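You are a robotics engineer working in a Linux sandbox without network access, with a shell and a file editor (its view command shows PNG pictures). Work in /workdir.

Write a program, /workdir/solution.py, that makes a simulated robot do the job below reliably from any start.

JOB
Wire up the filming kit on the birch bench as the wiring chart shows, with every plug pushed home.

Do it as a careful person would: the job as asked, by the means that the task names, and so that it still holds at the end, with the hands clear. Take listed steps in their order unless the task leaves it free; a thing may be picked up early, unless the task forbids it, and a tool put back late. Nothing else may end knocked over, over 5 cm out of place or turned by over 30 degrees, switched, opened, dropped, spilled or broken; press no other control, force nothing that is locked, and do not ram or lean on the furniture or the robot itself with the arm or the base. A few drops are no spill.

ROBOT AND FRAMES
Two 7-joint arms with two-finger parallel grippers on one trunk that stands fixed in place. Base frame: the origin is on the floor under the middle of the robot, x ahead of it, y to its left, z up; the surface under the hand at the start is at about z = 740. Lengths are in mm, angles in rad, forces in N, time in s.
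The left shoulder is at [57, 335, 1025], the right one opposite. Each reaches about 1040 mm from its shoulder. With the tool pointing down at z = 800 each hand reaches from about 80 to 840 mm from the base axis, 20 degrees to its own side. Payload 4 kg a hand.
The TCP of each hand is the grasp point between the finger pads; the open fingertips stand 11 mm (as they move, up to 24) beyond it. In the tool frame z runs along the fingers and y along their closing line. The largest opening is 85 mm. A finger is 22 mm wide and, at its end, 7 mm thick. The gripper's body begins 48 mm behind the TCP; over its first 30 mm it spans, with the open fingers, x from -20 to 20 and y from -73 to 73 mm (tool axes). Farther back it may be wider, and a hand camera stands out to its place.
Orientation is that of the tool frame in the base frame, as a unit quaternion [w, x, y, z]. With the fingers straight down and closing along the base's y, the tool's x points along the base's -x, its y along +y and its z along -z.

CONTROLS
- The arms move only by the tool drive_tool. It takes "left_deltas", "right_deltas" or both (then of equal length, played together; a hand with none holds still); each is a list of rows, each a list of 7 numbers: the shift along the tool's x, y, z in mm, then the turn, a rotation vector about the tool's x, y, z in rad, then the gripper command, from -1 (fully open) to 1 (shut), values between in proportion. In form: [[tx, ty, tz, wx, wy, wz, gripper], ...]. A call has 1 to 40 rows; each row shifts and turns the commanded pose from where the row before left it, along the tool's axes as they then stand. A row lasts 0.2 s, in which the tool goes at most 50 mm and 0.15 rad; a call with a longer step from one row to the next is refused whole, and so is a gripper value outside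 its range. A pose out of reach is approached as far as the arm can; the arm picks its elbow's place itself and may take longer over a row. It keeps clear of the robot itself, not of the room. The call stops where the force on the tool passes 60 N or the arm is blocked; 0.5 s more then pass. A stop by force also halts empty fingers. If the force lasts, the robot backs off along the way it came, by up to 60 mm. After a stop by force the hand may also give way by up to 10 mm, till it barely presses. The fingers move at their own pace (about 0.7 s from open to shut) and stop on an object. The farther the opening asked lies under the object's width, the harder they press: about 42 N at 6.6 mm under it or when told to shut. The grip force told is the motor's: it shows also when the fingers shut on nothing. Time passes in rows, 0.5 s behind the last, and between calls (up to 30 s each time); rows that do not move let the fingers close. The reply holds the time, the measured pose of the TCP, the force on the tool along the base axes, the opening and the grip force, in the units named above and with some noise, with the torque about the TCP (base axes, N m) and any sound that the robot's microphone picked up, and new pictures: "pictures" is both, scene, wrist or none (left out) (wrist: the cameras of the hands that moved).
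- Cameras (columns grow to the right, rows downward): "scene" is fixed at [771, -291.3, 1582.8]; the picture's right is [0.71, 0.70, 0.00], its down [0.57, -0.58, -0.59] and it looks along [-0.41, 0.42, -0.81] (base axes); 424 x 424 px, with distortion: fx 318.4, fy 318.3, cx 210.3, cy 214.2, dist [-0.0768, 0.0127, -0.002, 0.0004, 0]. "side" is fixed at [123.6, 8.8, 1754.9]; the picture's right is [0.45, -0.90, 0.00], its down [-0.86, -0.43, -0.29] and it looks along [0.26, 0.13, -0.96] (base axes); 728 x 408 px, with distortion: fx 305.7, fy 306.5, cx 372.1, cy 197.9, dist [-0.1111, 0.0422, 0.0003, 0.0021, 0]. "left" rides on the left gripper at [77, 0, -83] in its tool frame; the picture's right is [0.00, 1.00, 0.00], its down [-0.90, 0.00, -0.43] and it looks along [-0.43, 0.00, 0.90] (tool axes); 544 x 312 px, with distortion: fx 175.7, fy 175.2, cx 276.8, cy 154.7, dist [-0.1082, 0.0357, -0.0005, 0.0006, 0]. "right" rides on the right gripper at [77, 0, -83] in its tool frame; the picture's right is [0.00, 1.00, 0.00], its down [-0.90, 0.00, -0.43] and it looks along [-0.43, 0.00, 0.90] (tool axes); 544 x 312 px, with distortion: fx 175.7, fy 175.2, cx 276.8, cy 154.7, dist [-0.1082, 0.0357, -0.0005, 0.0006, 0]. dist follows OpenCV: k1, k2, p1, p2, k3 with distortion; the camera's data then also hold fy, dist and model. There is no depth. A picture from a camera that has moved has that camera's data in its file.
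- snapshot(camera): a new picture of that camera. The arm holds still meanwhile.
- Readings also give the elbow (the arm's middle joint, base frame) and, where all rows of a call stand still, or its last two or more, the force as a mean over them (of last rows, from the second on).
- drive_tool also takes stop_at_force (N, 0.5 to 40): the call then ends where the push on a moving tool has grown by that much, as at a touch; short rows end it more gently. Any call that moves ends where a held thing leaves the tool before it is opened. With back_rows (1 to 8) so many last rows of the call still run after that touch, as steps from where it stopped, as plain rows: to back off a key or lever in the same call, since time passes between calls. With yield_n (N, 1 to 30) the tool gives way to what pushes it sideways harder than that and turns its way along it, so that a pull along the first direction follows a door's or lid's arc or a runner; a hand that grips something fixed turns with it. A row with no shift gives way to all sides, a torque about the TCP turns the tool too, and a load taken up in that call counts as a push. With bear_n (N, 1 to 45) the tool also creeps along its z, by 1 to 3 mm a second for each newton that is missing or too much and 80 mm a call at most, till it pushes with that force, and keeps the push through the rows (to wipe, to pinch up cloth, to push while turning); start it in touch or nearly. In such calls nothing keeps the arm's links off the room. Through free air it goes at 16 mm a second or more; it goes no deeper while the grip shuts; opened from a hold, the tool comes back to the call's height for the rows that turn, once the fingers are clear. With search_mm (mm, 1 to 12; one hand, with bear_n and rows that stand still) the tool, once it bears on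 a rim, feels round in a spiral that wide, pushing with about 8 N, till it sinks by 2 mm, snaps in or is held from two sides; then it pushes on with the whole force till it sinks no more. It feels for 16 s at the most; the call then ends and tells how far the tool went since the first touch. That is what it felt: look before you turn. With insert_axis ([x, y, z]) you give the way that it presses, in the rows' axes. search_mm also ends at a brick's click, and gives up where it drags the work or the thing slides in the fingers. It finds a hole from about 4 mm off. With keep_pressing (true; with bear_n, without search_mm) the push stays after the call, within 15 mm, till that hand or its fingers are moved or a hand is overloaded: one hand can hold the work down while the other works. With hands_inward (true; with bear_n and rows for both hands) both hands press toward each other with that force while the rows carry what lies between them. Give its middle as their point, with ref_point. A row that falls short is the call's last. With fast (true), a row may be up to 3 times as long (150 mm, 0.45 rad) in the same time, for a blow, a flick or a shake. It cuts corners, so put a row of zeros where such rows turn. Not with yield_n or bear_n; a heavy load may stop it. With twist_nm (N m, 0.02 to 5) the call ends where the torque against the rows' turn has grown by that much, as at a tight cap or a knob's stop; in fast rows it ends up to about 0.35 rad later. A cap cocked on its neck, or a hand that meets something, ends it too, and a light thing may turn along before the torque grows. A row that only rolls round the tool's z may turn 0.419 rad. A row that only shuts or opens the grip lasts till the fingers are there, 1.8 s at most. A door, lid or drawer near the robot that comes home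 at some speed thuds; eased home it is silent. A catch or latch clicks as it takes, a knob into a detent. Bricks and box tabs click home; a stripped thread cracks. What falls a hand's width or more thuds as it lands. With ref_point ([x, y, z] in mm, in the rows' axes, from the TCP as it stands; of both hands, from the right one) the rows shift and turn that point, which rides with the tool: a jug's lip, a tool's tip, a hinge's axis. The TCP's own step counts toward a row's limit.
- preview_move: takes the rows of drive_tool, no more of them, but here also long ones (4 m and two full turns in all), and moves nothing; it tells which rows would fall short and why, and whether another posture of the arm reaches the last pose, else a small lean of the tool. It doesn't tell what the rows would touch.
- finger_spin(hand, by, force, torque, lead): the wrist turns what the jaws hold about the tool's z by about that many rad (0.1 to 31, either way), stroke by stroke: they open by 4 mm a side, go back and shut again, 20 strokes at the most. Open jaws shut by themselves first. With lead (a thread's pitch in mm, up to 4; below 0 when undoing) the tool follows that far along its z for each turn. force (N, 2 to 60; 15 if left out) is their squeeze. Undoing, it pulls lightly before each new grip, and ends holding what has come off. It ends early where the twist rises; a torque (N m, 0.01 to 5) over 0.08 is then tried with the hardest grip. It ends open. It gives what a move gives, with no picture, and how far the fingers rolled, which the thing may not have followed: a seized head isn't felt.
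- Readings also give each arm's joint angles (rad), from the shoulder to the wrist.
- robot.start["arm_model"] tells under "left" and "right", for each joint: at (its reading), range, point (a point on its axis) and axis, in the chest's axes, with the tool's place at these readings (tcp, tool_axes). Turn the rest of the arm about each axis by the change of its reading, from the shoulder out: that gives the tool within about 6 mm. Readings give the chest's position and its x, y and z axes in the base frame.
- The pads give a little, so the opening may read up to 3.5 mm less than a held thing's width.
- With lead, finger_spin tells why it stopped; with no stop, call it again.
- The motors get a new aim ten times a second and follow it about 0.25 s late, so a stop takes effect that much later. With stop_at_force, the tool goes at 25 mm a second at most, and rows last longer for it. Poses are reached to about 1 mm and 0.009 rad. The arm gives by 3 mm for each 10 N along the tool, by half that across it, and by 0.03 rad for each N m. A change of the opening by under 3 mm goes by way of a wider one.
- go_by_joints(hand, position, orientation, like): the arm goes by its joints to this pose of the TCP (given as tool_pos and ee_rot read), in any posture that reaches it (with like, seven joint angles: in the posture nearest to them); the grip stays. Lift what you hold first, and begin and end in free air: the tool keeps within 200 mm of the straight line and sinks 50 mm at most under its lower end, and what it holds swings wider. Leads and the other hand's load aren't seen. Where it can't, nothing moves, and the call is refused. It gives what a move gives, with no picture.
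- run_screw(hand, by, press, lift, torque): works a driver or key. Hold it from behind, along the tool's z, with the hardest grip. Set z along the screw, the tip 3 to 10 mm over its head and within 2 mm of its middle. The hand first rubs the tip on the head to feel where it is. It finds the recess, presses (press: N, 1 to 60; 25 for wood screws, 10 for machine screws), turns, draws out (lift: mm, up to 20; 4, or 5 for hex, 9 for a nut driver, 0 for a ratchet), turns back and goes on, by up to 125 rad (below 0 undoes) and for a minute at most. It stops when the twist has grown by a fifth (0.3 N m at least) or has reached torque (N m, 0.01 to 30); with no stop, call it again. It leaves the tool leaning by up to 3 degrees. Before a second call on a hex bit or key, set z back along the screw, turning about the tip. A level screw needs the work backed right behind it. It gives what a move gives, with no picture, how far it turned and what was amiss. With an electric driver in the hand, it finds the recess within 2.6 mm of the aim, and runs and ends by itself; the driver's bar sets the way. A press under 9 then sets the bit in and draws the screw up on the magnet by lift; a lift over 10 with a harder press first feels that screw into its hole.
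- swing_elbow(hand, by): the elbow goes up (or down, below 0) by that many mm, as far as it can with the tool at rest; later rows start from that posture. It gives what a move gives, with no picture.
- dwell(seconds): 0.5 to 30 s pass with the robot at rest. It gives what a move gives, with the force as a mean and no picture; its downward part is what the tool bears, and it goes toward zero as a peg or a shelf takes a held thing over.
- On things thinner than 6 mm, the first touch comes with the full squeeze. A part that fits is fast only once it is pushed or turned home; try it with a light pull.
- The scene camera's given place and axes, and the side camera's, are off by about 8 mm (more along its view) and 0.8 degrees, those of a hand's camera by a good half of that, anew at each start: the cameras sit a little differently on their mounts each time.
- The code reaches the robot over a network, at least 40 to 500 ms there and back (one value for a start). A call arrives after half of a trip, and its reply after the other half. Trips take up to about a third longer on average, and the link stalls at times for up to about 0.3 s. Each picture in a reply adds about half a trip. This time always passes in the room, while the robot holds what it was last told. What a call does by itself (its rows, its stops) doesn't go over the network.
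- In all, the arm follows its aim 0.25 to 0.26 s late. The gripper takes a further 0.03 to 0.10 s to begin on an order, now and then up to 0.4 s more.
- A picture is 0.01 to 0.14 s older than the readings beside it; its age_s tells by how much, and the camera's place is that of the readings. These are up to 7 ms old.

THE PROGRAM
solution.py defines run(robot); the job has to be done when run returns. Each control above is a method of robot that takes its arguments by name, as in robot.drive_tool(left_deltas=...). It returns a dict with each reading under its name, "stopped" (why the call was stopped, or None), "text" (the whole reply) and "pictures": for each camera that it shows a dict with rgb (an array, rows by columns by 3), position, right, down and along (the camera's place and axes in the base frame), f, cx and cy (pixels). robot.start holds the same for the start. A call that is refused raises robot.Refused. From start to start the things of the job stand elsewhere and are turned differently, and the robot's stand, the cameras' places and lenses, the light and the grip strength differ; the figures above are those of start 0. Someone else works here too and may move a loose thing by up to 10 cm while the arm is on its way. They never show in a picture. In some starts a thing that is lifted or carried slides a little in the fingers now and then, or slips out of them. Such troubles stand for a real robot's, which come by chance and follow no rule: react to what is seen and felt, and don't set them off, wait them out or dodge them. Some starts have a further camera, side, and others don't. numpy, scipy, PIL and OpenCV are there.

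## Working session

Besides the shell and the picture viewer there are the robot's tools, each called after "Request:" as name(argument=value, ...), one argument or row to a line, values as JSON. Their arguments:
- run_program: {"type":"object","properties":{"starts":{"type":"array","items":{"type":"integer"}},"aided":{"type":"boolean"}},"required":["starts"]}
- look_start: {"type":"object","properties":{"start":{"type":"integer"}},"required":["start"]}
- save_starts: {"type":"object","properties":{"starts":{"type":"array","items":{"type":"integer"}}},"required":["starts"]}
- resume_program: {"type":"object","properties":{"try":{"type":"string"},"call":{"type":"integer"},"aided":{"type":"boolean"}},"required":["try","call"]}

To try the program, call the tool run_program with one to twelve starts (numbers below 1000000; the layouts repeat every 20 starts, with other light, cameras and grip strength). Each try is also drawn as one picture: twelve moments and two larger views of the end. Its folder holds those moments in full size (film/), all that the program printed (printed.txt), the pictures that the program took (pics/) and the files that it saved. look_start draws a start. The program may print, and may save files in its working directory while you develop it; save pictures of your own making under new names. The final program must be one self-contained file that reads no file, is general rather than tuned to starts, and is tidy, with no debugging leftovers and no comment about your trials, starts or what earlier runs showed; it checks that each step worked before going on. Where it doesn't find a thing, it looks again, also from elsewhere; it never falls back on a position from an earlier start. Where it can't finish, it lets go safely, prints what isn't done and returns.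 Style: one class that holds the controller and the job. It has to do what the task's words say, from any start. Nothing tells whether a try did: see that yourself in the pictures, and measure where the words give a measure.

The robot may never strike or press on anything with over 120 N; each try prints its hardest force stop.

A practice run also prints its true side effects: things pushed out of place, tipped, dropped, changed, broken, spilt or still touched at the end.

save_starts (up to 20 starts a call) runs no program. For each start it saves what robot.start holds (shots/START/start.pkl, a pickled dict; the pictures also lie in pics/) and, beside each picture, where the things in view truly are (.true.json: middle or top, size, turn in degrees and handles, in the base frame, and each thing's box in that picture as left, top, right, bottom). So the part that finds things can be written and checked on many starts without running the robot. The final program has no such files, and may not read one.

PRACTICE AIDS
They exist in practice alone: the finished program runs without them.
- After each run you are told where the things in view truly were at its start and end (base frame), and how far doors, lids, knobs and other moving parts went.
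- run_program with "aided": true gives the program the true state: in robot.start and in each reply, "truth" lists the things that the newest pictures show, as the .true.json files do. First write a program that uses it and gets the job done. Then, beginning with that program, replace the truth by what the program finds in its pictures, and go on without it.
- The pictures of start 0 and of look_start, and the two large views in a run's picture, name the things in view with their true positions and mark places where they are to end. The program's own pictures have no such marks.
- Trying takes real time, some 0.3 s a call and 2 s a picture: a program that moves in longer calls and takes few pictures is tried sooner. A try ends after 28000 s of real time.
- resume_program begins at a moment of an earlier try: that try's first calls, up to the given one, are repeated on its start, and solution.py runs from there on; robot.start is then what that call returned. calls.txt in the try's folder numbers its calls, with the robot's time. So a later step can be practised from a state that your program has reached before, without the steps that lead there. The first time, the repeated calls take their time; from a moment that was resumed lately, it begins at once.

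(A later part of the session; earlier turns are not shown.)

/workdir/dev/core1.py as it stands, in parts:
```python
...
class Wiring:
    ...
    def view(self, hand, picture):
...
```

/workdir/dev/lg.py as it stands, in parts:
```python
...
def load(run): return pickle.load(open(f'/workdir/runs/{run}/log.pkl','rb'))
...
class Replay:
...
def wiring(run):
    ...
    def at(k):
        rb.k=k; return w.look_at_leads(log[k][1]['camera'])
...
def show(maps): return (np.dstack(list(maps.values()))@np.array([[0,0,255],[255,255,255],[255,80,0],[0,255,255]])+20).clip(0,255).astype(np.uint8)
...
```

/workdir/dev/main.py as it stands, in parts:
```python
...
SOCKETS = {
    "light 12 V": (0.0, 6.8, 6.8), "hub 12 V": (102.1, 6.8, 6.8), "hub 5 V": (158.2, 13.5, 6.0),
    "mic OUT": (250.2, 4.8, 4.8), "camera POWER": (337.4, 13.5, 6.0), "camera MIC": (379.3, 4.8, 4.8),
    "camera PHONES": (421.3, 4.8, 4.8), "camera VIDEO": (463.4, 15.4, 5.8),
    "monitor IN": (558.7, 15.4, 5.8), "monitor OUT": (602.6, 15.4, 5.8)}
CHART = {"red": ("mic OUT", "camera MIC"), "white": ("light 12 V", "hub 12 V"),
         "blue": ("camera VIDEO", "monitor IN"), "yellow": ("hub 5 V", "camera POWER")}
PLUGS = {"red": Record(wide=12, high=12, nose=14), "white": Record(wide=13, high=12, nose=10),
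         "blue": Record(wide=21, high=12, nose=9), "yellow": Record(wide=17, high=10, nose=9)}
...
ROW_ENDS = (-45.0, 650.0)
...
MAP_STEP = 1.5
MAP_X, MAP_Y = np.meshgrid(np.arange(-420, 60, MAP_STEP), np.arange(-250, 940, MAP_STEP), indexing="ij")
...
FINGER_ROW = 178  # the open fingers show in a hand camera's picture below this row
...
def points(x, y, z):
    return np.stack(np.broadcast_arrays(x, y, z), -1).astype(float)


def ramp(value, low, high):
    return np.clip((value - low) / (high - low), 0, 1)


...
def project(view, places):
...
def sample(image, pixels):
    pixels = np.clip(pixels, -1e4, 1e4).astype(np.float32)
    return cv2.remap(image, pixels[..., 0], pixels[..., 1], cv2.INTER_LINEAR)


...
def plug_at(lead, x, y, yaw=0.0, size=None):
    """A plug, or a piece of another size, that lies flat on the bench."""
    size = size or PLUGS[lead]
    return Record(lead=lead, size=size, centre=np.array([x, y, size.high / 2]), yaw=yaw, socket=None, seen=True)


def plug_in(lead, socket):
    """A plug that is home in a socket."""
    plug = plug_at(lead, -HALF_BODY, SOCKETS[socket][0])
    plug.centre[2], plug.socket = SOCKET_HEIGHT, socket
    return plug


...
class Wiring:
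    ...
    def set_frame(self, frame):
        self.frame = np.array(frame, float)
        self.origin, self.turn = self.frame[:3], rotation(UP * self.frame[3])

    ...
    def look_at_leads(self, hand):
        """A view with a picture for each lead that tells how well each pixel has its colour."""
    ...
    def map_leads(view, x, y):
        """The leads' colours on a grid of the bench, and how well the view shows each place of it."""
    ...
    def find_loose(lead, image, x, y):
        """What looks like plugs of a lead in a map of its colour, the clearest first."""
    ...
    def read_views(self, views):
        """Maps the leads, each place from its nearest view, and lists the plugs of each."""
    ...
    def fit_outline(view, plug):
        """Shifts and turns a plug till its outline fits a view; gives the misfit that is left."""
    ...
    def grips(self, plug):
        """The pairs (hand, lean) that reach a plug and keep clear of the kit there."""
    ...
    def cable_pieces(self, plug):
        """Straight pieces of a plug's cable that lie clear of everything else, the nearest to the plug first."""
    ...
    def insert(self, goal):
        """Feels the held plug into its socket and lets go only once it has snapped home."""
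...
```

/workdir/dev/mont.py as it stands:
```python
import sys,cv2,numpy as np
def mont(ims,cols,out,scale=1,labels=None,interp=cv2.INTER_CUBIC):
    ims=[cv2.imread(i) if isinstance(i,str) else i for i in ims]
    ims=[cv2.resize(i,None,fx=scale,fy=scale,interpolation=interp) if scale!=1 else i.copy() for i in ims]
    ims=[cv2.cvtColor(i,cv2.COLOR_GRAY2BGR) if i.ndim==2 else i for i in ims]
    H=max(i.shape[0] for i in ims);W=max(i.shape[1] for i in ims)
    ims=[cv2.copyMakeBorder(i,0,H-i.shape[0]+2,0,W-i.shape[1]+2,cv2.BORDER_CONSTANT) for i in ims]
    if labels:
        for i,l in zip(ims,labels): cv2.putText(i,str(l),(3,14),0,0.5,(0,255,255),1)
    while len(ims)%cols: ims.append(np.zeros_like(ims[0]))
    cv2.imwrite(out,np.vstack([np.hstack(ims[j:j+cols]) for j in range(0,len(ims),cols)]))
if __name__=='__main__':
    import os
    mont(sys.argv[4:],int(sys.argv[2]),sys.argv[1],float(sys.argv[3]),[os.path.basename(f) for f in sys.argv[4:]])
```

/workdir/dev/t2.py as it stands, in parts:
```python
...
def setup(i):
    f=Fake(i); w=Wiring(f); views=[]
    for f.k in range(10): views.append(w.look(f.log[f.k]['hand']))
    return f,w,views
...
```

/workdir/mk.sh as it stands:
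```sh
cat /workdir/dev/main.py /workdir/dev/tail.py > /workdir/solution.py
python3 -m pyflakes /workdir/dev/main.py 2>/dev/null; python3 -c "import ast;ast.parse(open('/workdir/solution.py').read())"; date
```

Request:
run_program(
  starts=[40,27,21,24],
)

```text
start 40: the program ran to its end; ended at 774 s after 343 calls; force stops 0; side effects: none; picture: runs/012_start40/film.png
truly, at the start (base frame, mm): red lead middle [372.0, 325.0, 743.0]; red plug middle [449.0, 428.0, 746.0], turned -62.0 degrees; red plug middle [501.0, 329.0, 746.0], turned -62.0 degrees; white lead middle [300.0, 89.0, 743.0]; white plug middle [406.0, 157.0, 746.0], turned -82.0 degrees; white plug middle [420.0, 47.0, 746.0], turned -87.0 degrees; blue lead middle [296.0, 69.0, 744.0]; blue plug middle [420.0, 95.0, 746.0], turned -104.0 degrees; blue plug middle [392.0, -13.0, 746.0], turned -104.0 degrees; yellow lead middle [310.0, -149.0, 742.0]; yellow plug middle [412.0, -75.0, 745.0], turned -80.0 degrees; yellow plug middle [431.0, -185.0, 745.0], turned -80.0 degrees; wiring chart middle [787.0, 158.0, 978.0], turned -89.0 degrees
truly, at the end (base frame, mm): red lead middle [393.0, 144.0, 772.0]; red plug middle [502.0, 75.0, 770.0], turned -90.0 degrees; red plug middle [502.0, 204.0, 770.0], turned 107.0 degrees; white lead middle [387.0, -122.0, 756.0]; white plug middle [499.0, -73.0, 771.0], turned -90.0 degrees; white plug middle [500.0, -175.0, 771.0], turned -90.0 degrees; blue lead middle [401.0, 348.0, 757.0]; blue plug middle [499.0, 288.0, 771.0], turned -90.0 degrees; blue plug middle [499.0, 383.0, 771.0], turned -89.0 degrees; yellow lead middle [401.0, 69.0, 769.0]; yellow plug middle [499.0, -17.0, 770.0], turned -90.0 degrees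; yellow plug middle [499.0, 162.0, 771.0], turned -90.0 degrees; wiring chart middle [787.0, 158.0, 978.0], turned -89.0 degrees
All four leads are plugged in as the chart shows.

start 27: the program ran to its end; ended at 599 s after 309 calls; force stops 0; side effects: none; picture: runs/012_start27/film.png
truly, at the start (base frame, mm): red lead middle [417.0, 393.0, 743.0]; red plug middle [545.0, 387.0, 746.0], turned -118.0 degrees; red plug middle [492.0, 288.0, 746.0], turned -118.0 degrees; white lead middle [400.0, 189.0, 743.0]; white plug middle [513.0, 247.0, 746.0], turned -89.0 degrees; white plug middle [515.0, 135.0, 746.0], turned -89.0 degrees; blue lead middle [345.0, 12.0, 743.0]; blue plug middle [468.0, 41.0, 746.0], turned -103.0 degrees; blue plug middle [443.0, -68.0, 746.0], turned -103.0 degrees; yellow lead middle [363.0, -177.0, 742.0]; yellow plug middle [483.0, -137.0, 745.0], turned -98.0 degrees; yellow plug middle [468.0, -248.0, 745.0], turned -98.0 degrees; wiring chart middle [832.0, 101.0, 978.0], turned -91.0 degrees
truly, at the end (base frame, mm): red lead middle [454.0, 81.0, 757.0]; red plug middle [552.0, 25.0, 770.0], turned -90.0 degrees; red plug middle [552.0, 154.0, 770.0], turned -90.0 degrees; white lead middle [438.0, -175.0, 767.0]; white plug middle [550.0, -225.0, 770.0], turned -90.0 degrees; white plug middle [550.0, -123.0, 771.0], turned 90.0 degrees; blue lead middle [452.0, 300.0, 757.0]; blue plug middle [549.0, 238.0, 770.0], turned -90.0 degrees; blue plug middle [549.0, 333.0, 771.0], turned -89.0 degrees; yellow lead middle [463.0, 27.0, 757.0]; yellow plug middle [549.0, -66.0, 771.0], turned -91.0 degrees; yellow plug middle [549.0, 112.0, 770.0], turned -89.0 degrees; wiring chart middle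 [832.0, 101.0, 978.0], turned -91.0 degrees
All four leads are plugged in as the chart shows.

start 21: the program ran to its end; ended at 555 s after 300 calls; force stops 0; side effects: none; picture: runs/012_start21/film.png
truly, at the start (base frame, mm): red lead middle [246.0, 267.0, 741.0]; red plug middle [373.0, 289.0, 746.0], turned -106.0 degrees; red plug middle [342.0, 181.0, 746.0], turned -106.0 degrees; white lead middle [421.0, 7.0, 744.0]; white plug middle [547.0, 21.0, 748.0], turned -110.0 degrees; white plug middle [509.0, -85.0, 746.0], turned -110.0 degrees; blue lead middle [307.0, -165.0, 743.0]; blue plug middle [414.0, -98.0, 746.0], turned -84.0 degrees; blue plug middle [425.0, -210.0, 746.0], turned -84.0 degrees; yellow lead middle [396.0, -388.0, 742.0]; yellow plug middle [488.0, -300.0, 745.0], turned -73.0 degrees; yellow plug middle [521.0, -407.0, 745.0], turned -73.0 degrees; wiring chart middle [841.0, 6.0, 978.0], turned -91.0 degrees
truly, at the end (base frame, mm): red lead middle [368.0, 363.0, 743.0]; red plug middle [485.0, 404.0, 746.0], turned -92.0 degrees; red plug middle [484.0, 329.0, 746.0], turned -86.0 degrees; white lead middle [437.0, -276.0, 759.0]; white plug middle [550.0, -325.0, 770.0], turned 90.0 degrees; white plug middle [550.0, -223.0, 771.0], turned 90.0 degrees; blue lead middle [438.0, 187.0, 769.0]; blue plug middle [549.0, 138.0, 771.0], turned 90.0 degrees; blue plug middle [549.0, 233.0, 771.0], turned -90.0 degrees; yellow lead middle [439.0, -45.0, 770.0]; yellow plug middle [501.0, -166.0, 748.0], turned -93.0 degrees; yellow plug middle [549.0, 12.0, 771.0], turned -90.0 degrees; wiring chart middle [841.0, 6.0, 978.0], turned -91.0 degrees
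Setback: the white plug did not snap into light 12 V.
Setback: the yellow plug is not clearly seen.
Setback: the yellow plug is not clearly seen.
Setback: the yellow cable can't be gripped anywhere.
Setback: the yellow plug is not clearly seen.
Setback: the yellow cable can't be gripped anywhere.
Setback: the yellow plug is not clearly seen.
Setback: the yellow cable can't be gripped anywhere.
Setback: the yellow plug is not clearly seen.
Not done: the red lead is not home in camera MIC.
Not done: the red lead is not home in mic OUT.
Not done: the yellow lead is not home in hub 5 V.

start 24: the program ran to its end; ended at 327 s after 181 calls; force stops 0; side effects: none; picture: runs/012_start24/film.png
truly, at the start (base frame, mm): red lead middle [361.0, 234.0, 743.0]; red plug middle [489.0, 239.0, 746.0], turned -113.0 degrees; red plug middle [445.0, 136.0, 746.0], turned -113.0 degrees; white lead middle [247.0, 77.0, 743.0]; white plug middle [370.0, 108.0, 746.0], turned -102.0 degrees; white plug middle [347.0, -1.0, 746.0], turned -102.0 degrees; blue lead middle [372.0, -23.0, 743.0]; blue plug middle [498.0, -19.0, 746.0], turned -115.0 degrees; blue plug middle [453.0, -120.0, 746.0], turned -114.0 degrees; yellow lead middle [273.0, -257.0, 742.0]; yellow plug middle [398.0, -234.0, 745.0], turned -106.0 degrees; yellow plug middle [367.0, -342.0, 745.0], turned -106.0 degrees; wiring chart middle [787.0, 27.0, 978.0], turned -88.0 degrees
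truly, at the end (base frame, mm): red lead middle [318.0, 353.0, 743.0]; red plug middle [434.0, 405.0, 746.0], turned -82.0 degrees; red plug middle [433.0, 330.0, 746.0], turned -79.0 degrees; white lead middle [388.0, -274.0, 769.0]; white plug middle [500.0, -325.0, 771.0], turned -90.0 degrees; white plug middle [499.0, -223.0, 771.0], turned 90.0 degrees; blue lead middle [372.0, -23.0, 743.0]; blue plug middle [498.0, -19.0, 746.0], turned -115.0 degrees; blue plug middle [453.0, -121.0, 746.0], turned -114.0 degrees; yellow lead middle [318.0, -423.0, 742.0]; yellow plug middle [431.0, -398.0, 745.0], turned -99.0 degrees; yellow plug middle [431.0, -472.0, 745.0], turned -97.0 degrees; wiring chart middle [787.0, 27.0, 978.0], turned -88.0 degrees
Setback: something is in the way beside the white lead.
Setback: the blue cable can't be gripped anywhere.
Setback: the blue cable can't be gripped anywhere.
Setback: the blue cable can't be gripped anywhere.
Setback: the blue cable can't be gripped anywhere.
Setback: the blue cable can't be gripped anywhere.
Setback: the blue cable can't be gripped anywhere.
Setback: the blue cable can't be gripped anywhere.
Setback: the blue cable can't be gripped anywhere.
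Setback: the blue cable can't be gripped anywhere.
Not done: the red lead is not home in camera MIC.
Not done: the red lead is not home in mic OUT.
Not done: the blue lead is not home in camera VIDEO.
Not done: the blue lead is not home in monitor IN.
Not done: the yellow lead is not home in camera POWER.
Not done: the yellow lead is not home in hub 5 V.
```

```bash
cd /workdir; cut -c1-250 runs/012_start21/log.txt | grep -v fit_fingers | sed -n '1,200p' | grep -nE "survey|choose_task|SETBACK|push|tug|choose_move|fit_outline 0\.[2-9]|first touch" | cut -c1-260 | tail -62
```

```text
54:[114 242s]     drive_tool {'bear_n': 18.0} ['the left tool went since the first touch: [6.9, 0.0, 1.2]', 'heard: snap', 'stopped in row 3 (left hand): it sank and bears again, or is held from two sides; the commanded pose is now the measured one']
55:[114 242s] push (True -1.74) 
57:[120 248s] survey None <red -82.5,731.0 0d score=0.92> <red -82.5,656.0 10d score=0.92> <white -54.0,240.5 -20d score=0.98> <white -18.0,344.0 -20d score=0.78> <blue -61.5,347.0 -30d score=0.93> <yellow -84.0,-145.0 -10d score=0.90> <yellow -81.0,-71
58:[120 248s] choose_move ((1 25) <blue -61.5,347.0 -30d score=0.93> <blue -15.0,463.4 0d camera VIDEO>) 
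63:[134 271s]     drive_tool {'bear_n': 18.0} ['the left tool went since the first touch: [7.6, -0.2, 1.5]', 'heard: snap', 'stopped in row 3 (left hand): it sank and bears again, or is held from two sides; the commanded pose is now the measured one']
64:[134 271s] push (True -2.42) 
66:[140 277s] survey None <red -82.5,656.0 10d score=0.92> <red -82.5,731.0 0d score=0.91> <white -55.5,242.0 -20d score=0.96> <white -18.0,348.5 -20d score=0.89> <yellow -82.5,-145.0 -10d score=0.90> <yellow -82.5,-70.0 -10d score=0.88>
68:[140 277s] choose_task (white None) 
69:[140 277s] choose_move ((1 29) <white -18.0,348.5 -20d score=0.89> <white -15.0,0.0 0d light 12 V>) 
75:[157 319s]     drive_tool {'bear_n': 18.0} ['the right tool went since the first touch: [7.1, 0.8, 8.1]', 'stopped in row 3 (right hand): it sank and bears again, or is held from two sides; the commanded pose is now the measured one']
76:[157 319s] push (False -1.19) 
77:[158 321s] push (False -2.29) 
78:[158 321s] SETBACK the white plug did not snap into light 12 V
80:[168 339s] survey None <red -82.5,656.0 10d score=0.92> <red -82.5,731.0 0d score=0.92> <white -58.5,215.0 30d score=0.93> <white -79.5,-1.0 -20d score=0.88> <yellow -84.0,-145.0 -10d score=0.90> <yellow -82.5,-71.5 -10d score=0.88>
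82:[168 339s] choose_task (white None) 
83:[168 339s] choose_move ((1 29) <white -79.5,-1.0 -20d score=0.88> <white -15.0,0.0 0d light 12 V>) 
89:[183 366s]     drive_tool {'bear_n': 18.0} ['the right tool went since the first touch: [6.4, -0.3, 0.6]', 'heard: snap', 'stopped in row 3 (right hand): it sank and bears again, or is held from two sides; the commanded pose is now the measured one']
90:[183 366s] push (True -0.39) 
92:[190 378s] survey None <red -82.5,731.0 0d score=0.92> <red -82.5,656.0 10d score=0.90> <white -57.0,215.0 30d score=0.97> <yellow -82.5,-145.0 -10d score=0.91> <yellow -82.5,-70.0 -10d score=0.88>
93:[190 378s] choose_move ((1 28) <white -57.0,215.0 30d score=0.97> <white -15.0,102.1 0d hub 12 V>) 
98:[205 403s]     drive_tool {'bear_n': 18.0} ['the left tool went since the first touch: [7.2, -0.5, 0.8]', 'heard: snap', 'stopped in row 3 (left hand): it sank and bears again, or is held from two sides; the commanded pose is now the measured one']
99:[205 403s] push (True -4.04) 
101:[211 409s] survey None <red -82.5,731.0 0d score=0.93> <red -82.5,656.0 10d score=0.92> <yellow -84.0,-145.0 -10d score=0.91> <yellow -82.5,-71.5 -10d score=0.90>
103:[211 409s] choose_task (yellow None) 
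104:[211 409s] choose_move ((1 6) <yellow -82.5,-71.5 -10d score=0.90> <yellow -85.0,130.0 0d>) 
111:[231 445s] survey None <red -82.5,731.0 0d score=0.91> <red -81.0,656.0 10d score=0.90> <yellow -84.0,-134.5 -50d score=0.90> <yellow -82.5,131.0 20d score=0.89>
112:[231 445s] choose_move ((0 30) <yellow -84.0,-134.5 -50d score=0.90> <yellow -15.0,337.4 0d camera POWER>) 
118:[245 475s]     drive_tool {'bear_n': 18.0} ['the right tool went since the first touch: [7.1, -0.3, 1.1]', 'heard: snap', 'stopped in row 3 (right hand): it sank and bears again, or is held from two sides; the commanded pose is now the measured one']
119:[245 475s] push (True -1.43) 
121:[252 487s] survey None <red -82.5,731.0 0d score=0.93> <red -82.5,656.0 10d score=0.92> <yellow -61.5,159.5 -60d score=0.83>
122:[252 487s] choose_move ((1 26) <yellow -61.5,159.5 -60d score=0.83> <yellow -15.0,158.2 0d hub 5 V>) 
124:[255 493s] fit_outline 0.32 
125:[255 493s] SETBACK the yellow plug is not clearly seen
127:[260 499s] survey None <red -82.5,731.0 0d score=0.92> <red -82.5,656.0 10d score=0.90> <yellow -61.5,159.5 -60d score=0.83>
128:[260 499s] choose_task (yellow None) 
129:[260 499s] choose_move ((1 25) <yellow -61.5,159.5 -60d score=0.83> <yellow -15.0,158.2 0d hub 5 V>) 
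131:[263 506s] fit_outline 0.32 
132:[263 506s] SETBACK the yellow plug is not clearly seen
134:[268 513s] survey None <red -81.0,731.0 0d score=0.91> <red -81.0,656.0 10d score=0.90> <yellow -61.5,159.5 -60d score=0.83>
135:[268 513s] choose_task (yellow None) 
136:[268 513s] SETBACK the yellow cable can't be gripped anywhere
138:[272 516s] survey None <red -82.5,731.0 0d score=0.92> <red -82.5,656.0 10d score=0.91> <yellow -61.5,159.5 -60d score=0.84>
139:[272 516s] choose_task (yellow None) 
140:[272 516s] choose_move ((1 27) <yellow -61.5,159.5 -60d score=0.84> <yellow -15.0,158.2 0d hub 5 V>) 
142:[275 522s] fit_outline 0.31 
143:[275 522s] SETBACK the yellow plug is not clearly seen
145:[280 528s] survey None <red -82.5,731.0 0d score=0.93> <red -81.0,656.0 10d score=0.90> <yellow -61.5,159.5 -60d score=0.84>
146:[280 528s] choose_task (yellow None) 
147:[280 528s] SETBACK the yellow cable can't be gripped anywhere
149:[284 531s] survey None <red -81.0,731.0 0d score=0.92> <red -81.0,656.0 10d score=0.92> <yellow -61.5,159.5 -60d score=0.85>
150:[284 531s] choose_task (yellow None) 
151:[284 531s] choose_move ((1 28) <yellow -61.5,159.5 -60d score=0.85> <yellow -15.0,158.2 0d hub 5 V>) 
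153:[287 538s] fit_outline 0.32 
154:[287 538s] SETBACK the yellow plug is not clearly seen
156:[292 544s] survey None <red -82.5,731.0 0d score=0.92> <red -82.5,656.0 10d score=0.91> <yellow -61.5,159.5 -60d score=0.84>
157:[292 544s] choose_task (yellow None) 
158:[292 544s] SETBACK the yellow cable can't be gripped anywhere
160:[296 547s] survey None <red -82.5,656.0 10d score=0.92> <red -82.5,731.0 0d score=0.92> <yellow -61.5,159.5 -60d score=0.84>
161:[296 547s] choose_task (yellow None) 
162:[296 547s] choose_move ((1 28) <yellow -61.5,159.5 -60d score=0.84> <yellow -15.0,158.2 0d hub 5 V>) 
164:[299 553s] fit_outline 0.31 
165:[299 553s] SETBACK the yellow plug is not clearly seen
```

View /workdir/runs/012_start21/film.png

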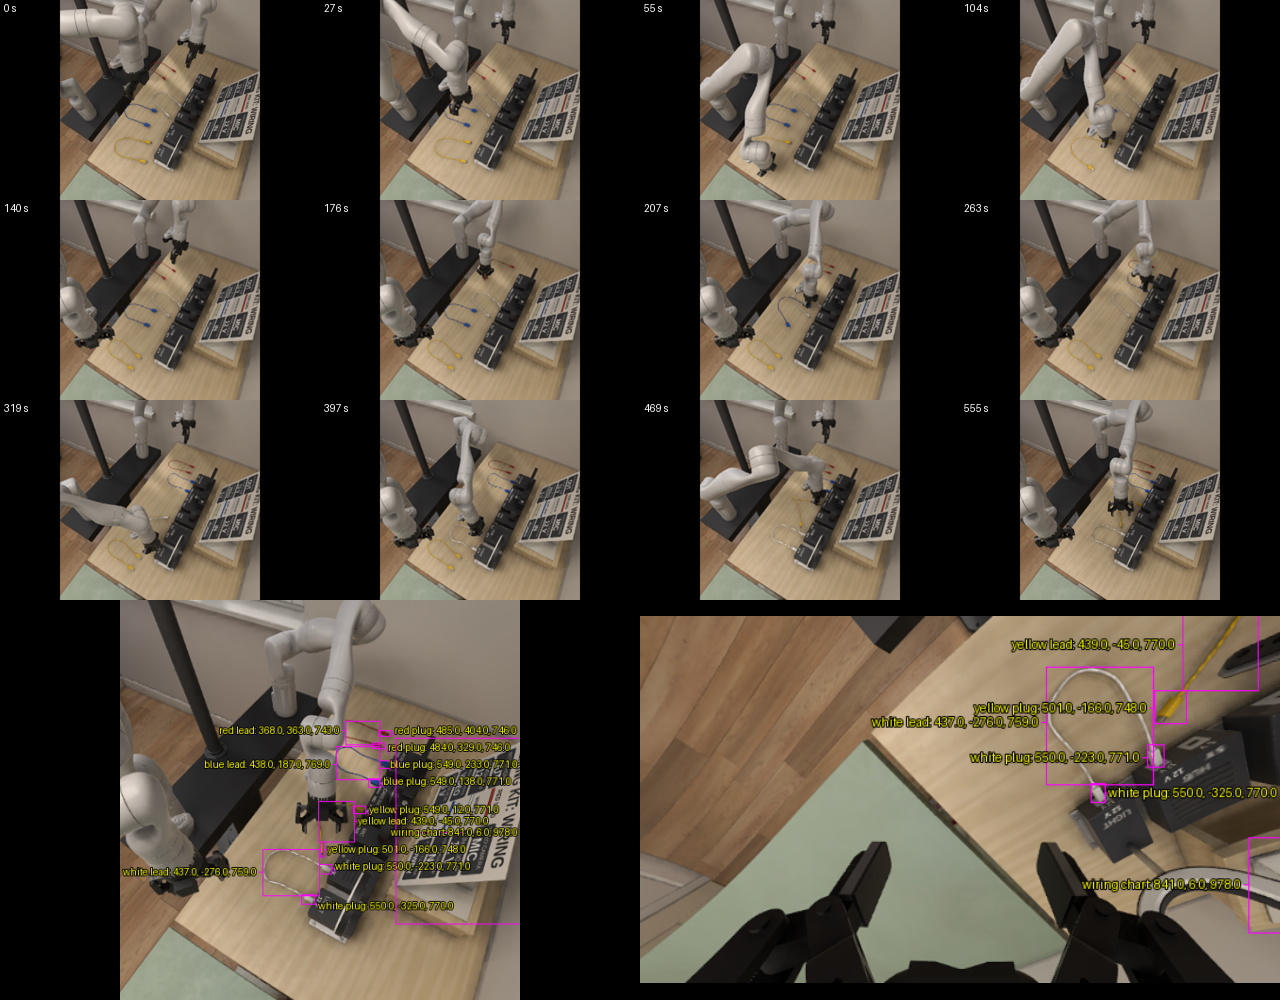

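```bash
cd /workdir && cat >> dev/lg.py <<'E'
def restore(w,k,filled=()):
    """state after the survey that ends at call k"""
    w.filled=set(filled or SOCKETS); w.home=set(w.filled)
    ks=[k]
    while w.log[ks[0]-1][0]=='snapshot': ks.insert(0,ks[0]-1)
    w.state=w.log[ks[0]-1][2]
    w.read_views([w.at(j) for j in ks])
E
grep -E "survey" runs/012_start24/log.txt | tail -1 | cut -c1-300; grep -B6 "in the way" runs/012_start24/log.txt | cut -c1-250
cat > /tmp/a.py <<'E'
import sys,re; sys.path.insert(0,'/workdir/dev')
from lg import *
ims=[]
w=wiring('012_start21'); v=w.at(255); ims.append(v.rgb[60:220,170:390,::-1].astype(np.uint8))
restore(w,268)
p=[p for p in w.plugs['yellow'] if not p.socket][0]
print([(np.round(q.centre),round(q.yaw,2),w.grips(q)) for q in w.cable_pieces(p)])
ims.append(show(w.maps)[300:140:-1,420:200:-1].copy())
w=wiring('012_start24'); k=w.ks[-1]; restore(w,k)
for p in w.plugs['blue']: print(p.centre,p.yaw,w.grips(p),[(np.round(q.centre),round(q.yaw,2),len(w.grips(q))) for q in w.cable_pieces(p)])
ims.append(show(w.maps)[300:140:-1,450:230:-1].copy())
mont(ims,2,'/workdir/v/a.png',3)
E
python3 /tmp/a.py
```

```text
[181 326s] survey None <red -82.5,731.0 10d score=0.93> <red -82.5,656.0 10d score=0.90> <blue -58.5,203.0 -20d score=0.90> <blue -16.5,308.0 -20d score=0.88> <yellow -84.0,-148.0 -10d score=0.92> <yellow -82.5,-73.0 -10d score=0.91>
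[94 200s] choose_move ((1 30) <white -79.5,242.0 40d score=0.95> <white -15.0,102.1 0d hub 12 V>) 
[94 200s] choose_arm (left {lean=0.15 offset=[-5.39, 0.0, 20.57] opening=27.00} None) 
[97 207s] fit_outline 0.10 
[97 207s] find_close <white -81.2,240.2 43d score=0.97> 
[97 207s] fit_fingers {lean=0.15 offset=[-2.39, 0.0, 20.57] opening=27.00} 
[101 215s]     drive_tool {'stop_at_force': 7.0} ["stopped in row 4 (left hand): the force on the tool changed by as much as was asked; the commanded pose now lies on the row's line, as far along as the tool got"]
[101 215s] SETBACK something is in the way beside the white lead
[]
[-58.5 203.    6. ] -0.3490658503988659 {('right', 0.45), ('left', 0.45), ('right', 0.0), ('left', 0.0), ('right', 0.3), ('left', 0.3), ('right', 0.15), ('left', 0.15)} []
[-16.5 308.    6. ] -0.3490658503988659 set() []
```

View /workdir/v/a.png

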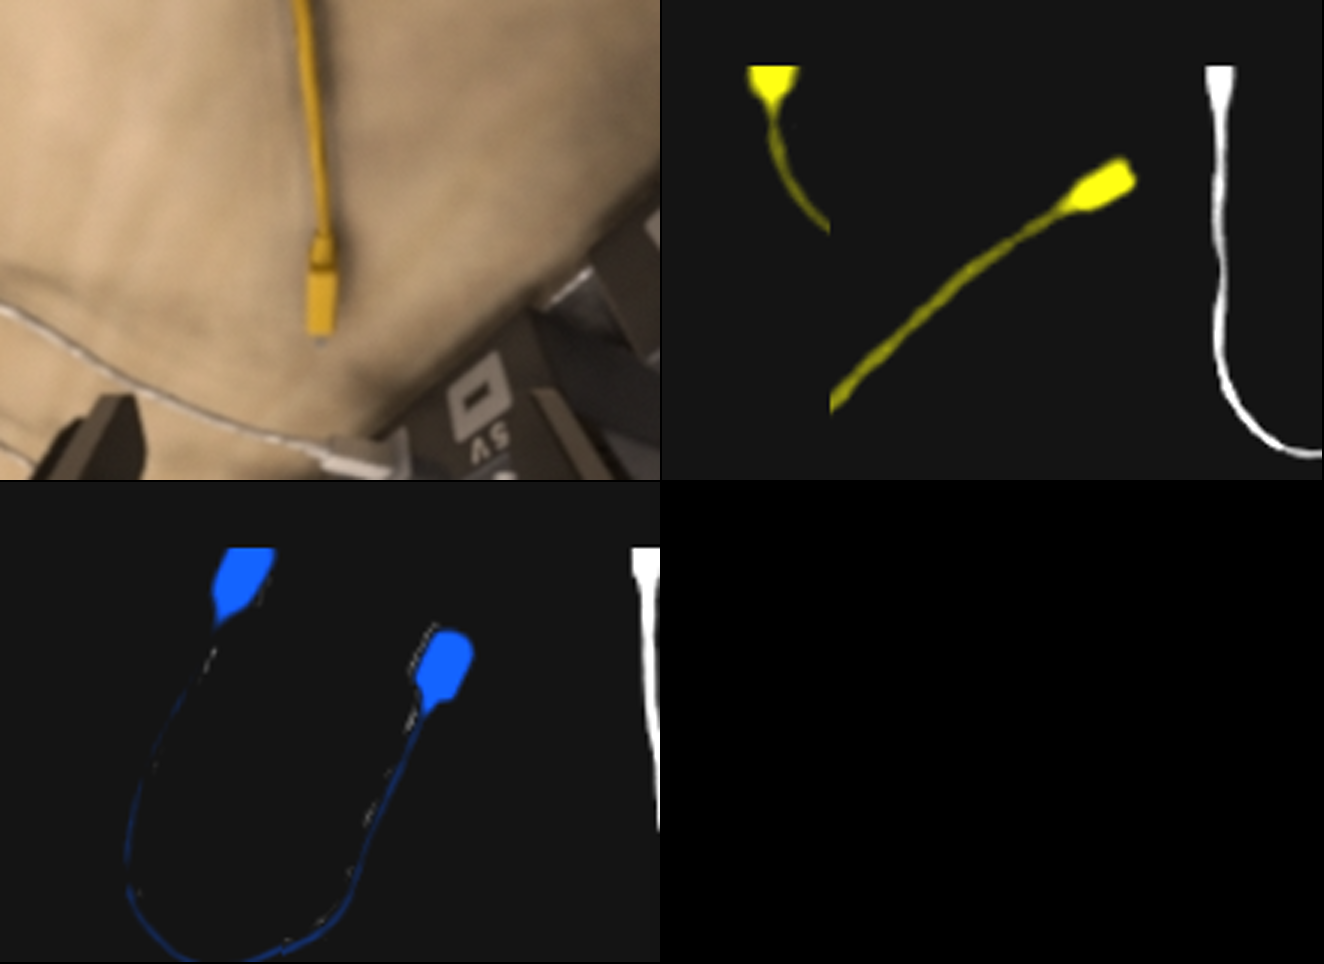

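```bash
cd /workdir && cat > /tmp/a.py <<'E'
import sys,re; sys.path.insert(0,'/workdir/dev')
from lg import *
import pickle
from t2 import setup
D=pickle.load(open('dev/ds.pkl','rb'))
V=[]
for run in ('012_start24','012_start21','012_start27','012_start40','011_start26','011_start29'):
    w=wiring(run)
    for k in w.ks[8:10]:
        v=w.at(k); v.wood=w.wood[v.hand]; v.name=run[4:]; V.append(v)
for i in range(1,21):
    f,w,views=setup(i); w.set_frame(D[i]['rail']); w.mounts=D[i]['mount']
    for f.k in (6,7):
        v=w.look_at_leads(f.log[f.k]['hand']); v.wood=w.wood[v.hand]; v.name=str(i); V.append(v)
pickle.dump(V,open('dev/sv.pkl','wb'))
ims=[]
for v in V[:2]:
    rgb=v.rgb; scale=v.focal[0]/v.place[2]
    bench=cv2.medianBlur(rgb.astype(np.uint8),2*int(25*scale)+1)+np.float32(1)
    t=np.log((rgb+1)/bench)
    c=np.s_[50:200,130:420]
    ims+=[rgb[...,::-1].astype(np.uint8)[c],(128+250*(t[...,2]-t[...,0])).clip(0,255).astype(np.uint8)[c],(128+250*(t[...,0]-t[...,1])).clip(0,255).astype(np.uint8)[c]]
mont(ims,3,'/workdir/v/a.png',2)
E
python3 /tmp/a.py
```

```text
(no output)
```

View /workdir/v/a.png

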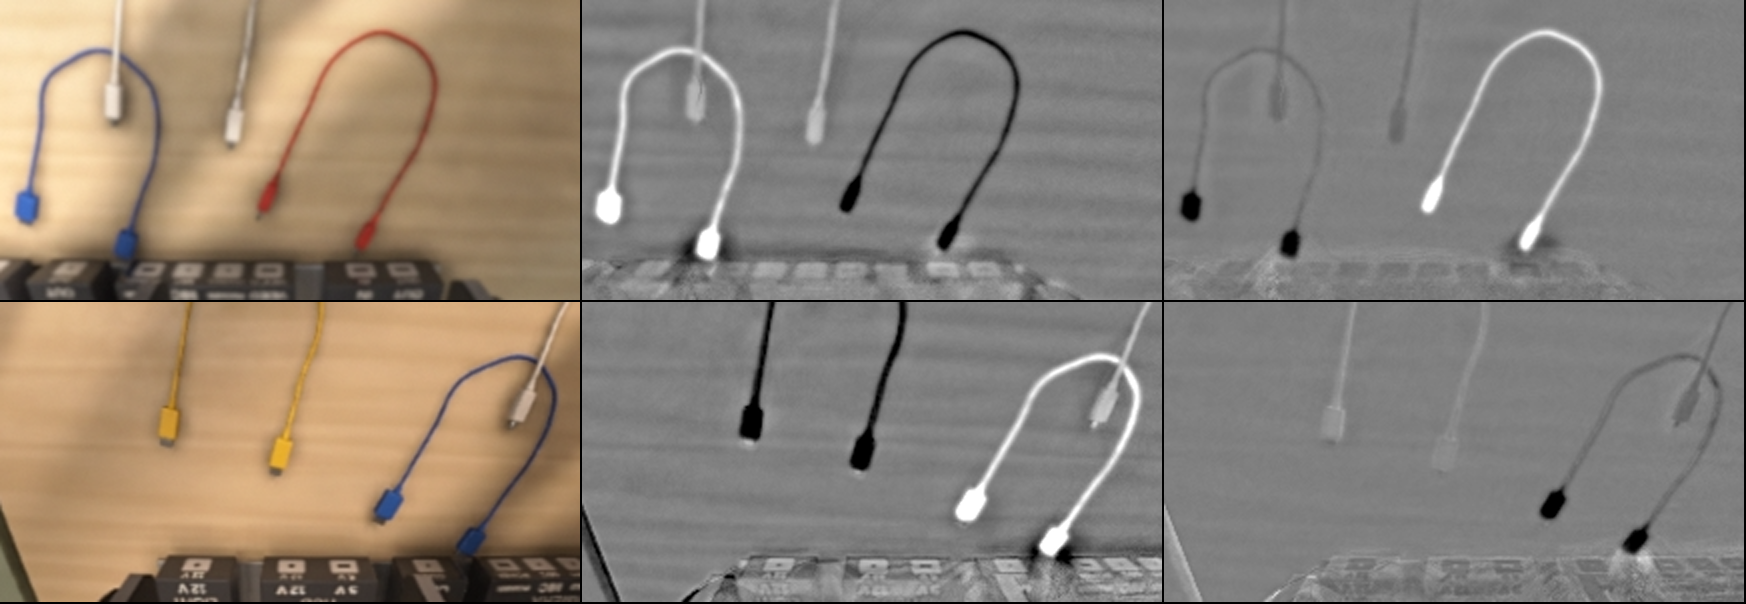

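```bash
cd /workdir && cat > /tmp/ed.py <<'E'
s=open('/workdir/dev/main.py').read()
def rep(a,b,n=1):
    global s
    assert s.count(a)>=1,a
    assert n is None or s.count(a)==n,(s.count(a),a)
    s=s.replace(a,b)
def between(a,b,new):
    global s
    i=s.index(a); j=s.index(b,i)
    s=s[:i]+new+s[j:]
exec(open('/tmp/edits.py').read())
open('/workdir/dev/main.py','w').write(s)
E
cp /tmp/ed.py dev/ed.py; cat > /tmp/edits.py <<'E'
rep('np.arange(-420, 60, MAP_STEP), np.arange(-250, 940, MAP_STEP)','np.arange(-369, 60, MAP_STEP), np.arange(-222, 930, MAP_STEP)')
rep('''        """A view with a picture for each lead that tells how well each pixel has its colour."""''','''        """A view with two pictures of each lead's colour: a strict one for plugs and a keen one for cables."""''')
rep('''        view.colours = {lead: image.astype(np.float32) for lead, image in colours.items()}
''','''        r, g, b = np.moveaxis(np.log(tint + 0.02), 2, 0)
        cables = {"red": ramp(r - g - 0.5 * np.maximum(g - b, 0), 0.08, 0.26) * ramp(level, 0.15, 0.25), "white": white,
                  "blue": ramp(b - r, 0.14, 0.32) * ramp(r, -0.08, -0.22) * ramp(level, 0.15, 0.25) * (1 - white),
                  "yellow": ramp(g - b - np.maximum(r - g, 0), 0.08, 0.26) * ramp(level, 0.25, 0.35)}
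        view.colours = {lead: image.astype(np.float32) for lead, image in colours.items()}
        view.cables = {lead: np.maximum(image, colours[lead]).astype(np.float32) for lead, image in cables.items()}
''')
between('    def map_leads(','    @staticmethod\n    def find_loose','''    def nearness(view, x, y):
        """How well a view shows each place of a grid on the bench; zero where it is hidden."""
        pixels = project(view, points(x, y, 5.0))
        aside, below = abs(pixels[..., 0] - view.centre[0]), pixels[..., 1] - FINGER_ROW
        clear = (below < 0) | (aside < 35) | (aside > 95 + 1.4 * below)
        shown = sample(np.ones_like(view.grey), pixels) * (clear & ((x < -2) | (y < ROW_ENDS[0]) | (y > ROW_ENDS[1])))
        return shown / np.linalg.norm(points(x, y, 0.0) - view.place, axis=-1)

''')
between('        maps, nearness = zip(','            plugs = [plug_in(lead, socket) for socket in sockets','''        pixels = [project(view, points(MAP_X, MAP_Y, 5.0)) for view in views]
        nearness = np.array([self.nearness(view, MAP_X, MAP_Y) for view in views])
        shares = nearness / (nearness.max(0) + 1e-9)
        for lead, sockets in CHART.items():
            self.maps[lead] = np.max([sample(view.cables[lead], at) * (share > 0.97) for view, at, share in zip(views, pixels, shares)], 0)
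''')
rep('''            loose = [plug for each, near in zip(maps, nearness) if len(plugs) < 2
                     for plug in self.find_loose(lead, each[lead] * (free & (near > 0.85 * nearest)), MAP_X, MAP_Y)]
''','''            loose = [plug for view, at, share in zip(views, pixels, shares) if len(plugs) < 2
                     for plug in self.find_loose(lead, sample(view.colours[lead], at) * (free & (share > 0.85)), MAP_X, MAP_Y)]
''')
rep('''            maps, _ = self.map_leads(self.look_at_leads(hand), *np.mgrid[x - 90:x + 90, y - 110:y + 110])
''','''            view, grid = self.look_at_leads(hand), np.mgrid[x - 90:x + 90, y - 110:y + 110]
            maps = {lead: sample(view.cables[lead], project(view, points(*grid, 5.0))) * (self.nearness(view, *grid) > 0) for lead in (one, other)}
''')
rep('''cv2.connectedComponents((lower > 0.4)''','''cv2.connectedComponents((lower > 0.7)''')
E
python3 dev/ed.py; cat > /tmp/a.py <<'E'
import sys,re; sys.path.insert(0,'/workdir/dev')
from lg import *
import pickle
from t2 import setup
D=pickle.load(open('dev/ds.pkl','rb'))
ims=[];L=[]
def add(w,vs,n):
    w.read_views(vs); ims.append(show(w.maps)[250::-1,620:130:-1].copy()); L.append(n+' '+str([len(p) for p in w.plugs.values()]))
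for run in ('012_start24','012_start21','012_start27','012_start40','011_start26','011_start29'):
    w=wiring(run); add(w,[w.at(k) for k in w.ks[8:10]],run[4:])
for i in (2,3,5,8,10,11,12,13,14,15,16,17,18,19):
    f,w,views=setup(i); w.set_frame(D[i]['rail']); w.mounts=D[i]['mount']
    vs=[]
    for f.k in (6,7): vs.append(w.look_at_leads(f.log[f.k]['hand']))
    add(w,vs,str(i))
mont(ims,4,'/workdir/v/a.png',1,L)
E
python3 /tmp/a.py
```

```text
(no output)
```

View /workdir/v/a.png

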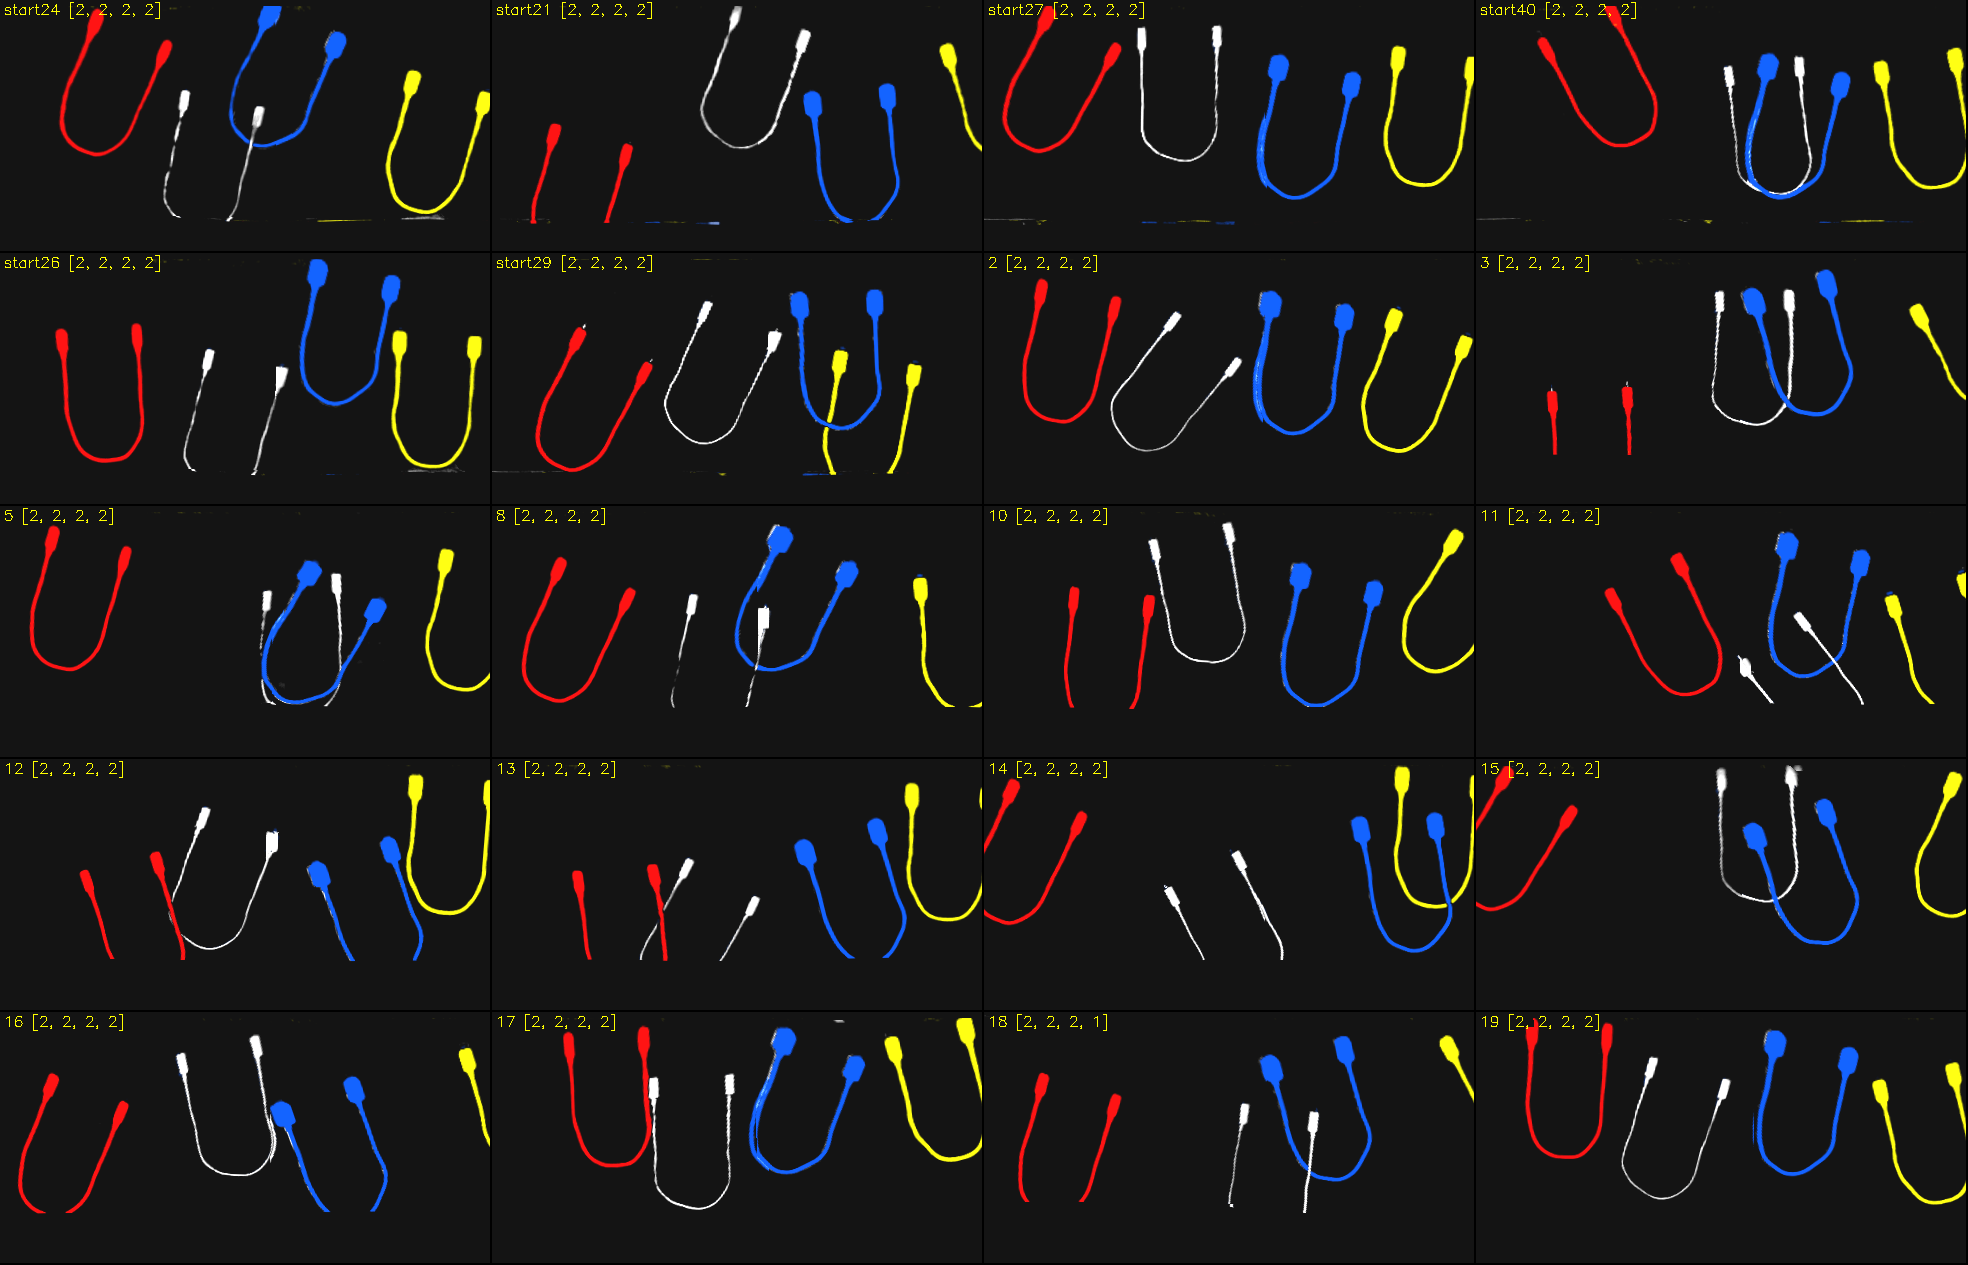

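```bash
cd /workdir && cat > /tmp/a.py <<'E'
import sys,re; sys.path.insert(0,'/workdir/dev')
from lg import *
ims=[]
w=wiring('012_start24'); v=w.at(97); c=np.s_[70:200,190:370]
ims+=[v.rgb[...,::-1].astype(np.uint8)[c],show(v.colours)[c],show(v.cables)[c]]
for k in (100,101): print(w.log[k][2]['left_tool_pos'],w.log[k][2]['left_ft_force'])
k=[j for j in w.ks if j>101]; print(k[:5]); 
w=wiring('012_start21'); v=w.at(255)
ims+=[v.rgb[...,::-1].astype(np.uint8)[c],show(v.colours)[c],show(v.cables)[c]]
for size in (PLUGS['yellow'],Record(wide=10,high=17,nose=9)):
    p=plug_at('yellow',-61.5,159.5,-1.05,size); print(w.fit_outline(v,p),p.centre,p.yaw)
mont(ims,3,'/workdir/v/a.png',3)
# flat versus on-side misfits on all close views
for run in ('012_start24','012_start21','012_start27','012_start40','011_start26','011_start29'):
    w=wiring(run); out=[]
    for m in re.finditer(r'\[(\d+) \d+s\] find_close <(blue|yellow) (\S+),(\S+) (\S+)d',open(f'/workdir/runs/{run}/log.txt').read()):
        v=w.at(int(m[1])); S=PLUGS[m[2]]
        out.append([round(float(w.fit_outline(v,plug_at(m[2],float(m[3]),float(m[4]),np.radians(float(m[5])),z))),2) for z in (S,Record(wide=S.high,high=S.wide,nose=9))])
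    print(run,out)
E
python3 /tmp/a.py; sed -n '/SETBACK some/,+6p' runs/012_start24/log.txt | cut -c1-250
```

```text
[432.0, -87.3, 782.2] [-1.0, -1.2, -0.3]
[432.3, -88.1, 770.7] [-0.6, 0.4, 1.3]
[104, 105, 108, 123, 124]
0.30433710602296515 [-60.09840731 155.88966907   5.        ] -1.0239157643919348
0.04955965386247102 [-64.96391114 162.92892654   8.5       ] -1.0954084537050404
012_start24 [[0.06, 0.23], [0.06, 0.32]]
012_start21 [[0.07, 0.23], [0.07, 0.31], [0.11, 0.35], [0.12, 0.22], [0.11, 0.19], [0.07, 0.3], [0.08, 0.23]]
012_start27 [[0.07, 0.25], [0.07, 0.24], [0.09, 0.22], [0.09, 0.2], [0.11, 0.19], [0.09, 0.26], [0.08, 0.25], [0.13, 0.26]]
012_start40 [[0.09, 0.36], [0.09, 0.35], [0.1, 0.34], [0.08, 0.25], [0.08, 0.23]]
011_start26 [[0.09, 0.34], [0.11, 0.19], [0.08, 0.37], [0.16, 0.28], [0.06, 0.19], [0.06, 0.3]]
011_start29 [[0.09, 0.2], [0.1, 0.36], [0.09, 0.37], [0.09, 0.3], [0.09, 0.2]]
[101 215s] SETBACK something is in the way beside the white lead
[105 219s] survey None <red -27.0,566.0 -20d score=0.89> <red -70.5,462.5 -20d score=0.87> <white -78.0,239.0 50d score=0.93> <blue -58.5,204.5 -20d score=0.94> <blue -15.0,306.5 -20d score=0.88> <yellow -84.0,-146.5 -10d score=0.91> <yellow -82.5,-7
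[105 219s] choose_task (white None) 
[105 219s] choose_move ((1 29) <white -78.0,239.0 50d score=0.93> <white -15.0,102.1 0d hub 12 V>) 
[105 219s] choose_arm (left {lean=0.15 offset=[-5.39, 0.0, 20.57] opening=27.00} None) 
[108 226s] fit_outline 0.08 
[108 226s] find_close <white -78.4,237.2 46d score=0.95> 
```

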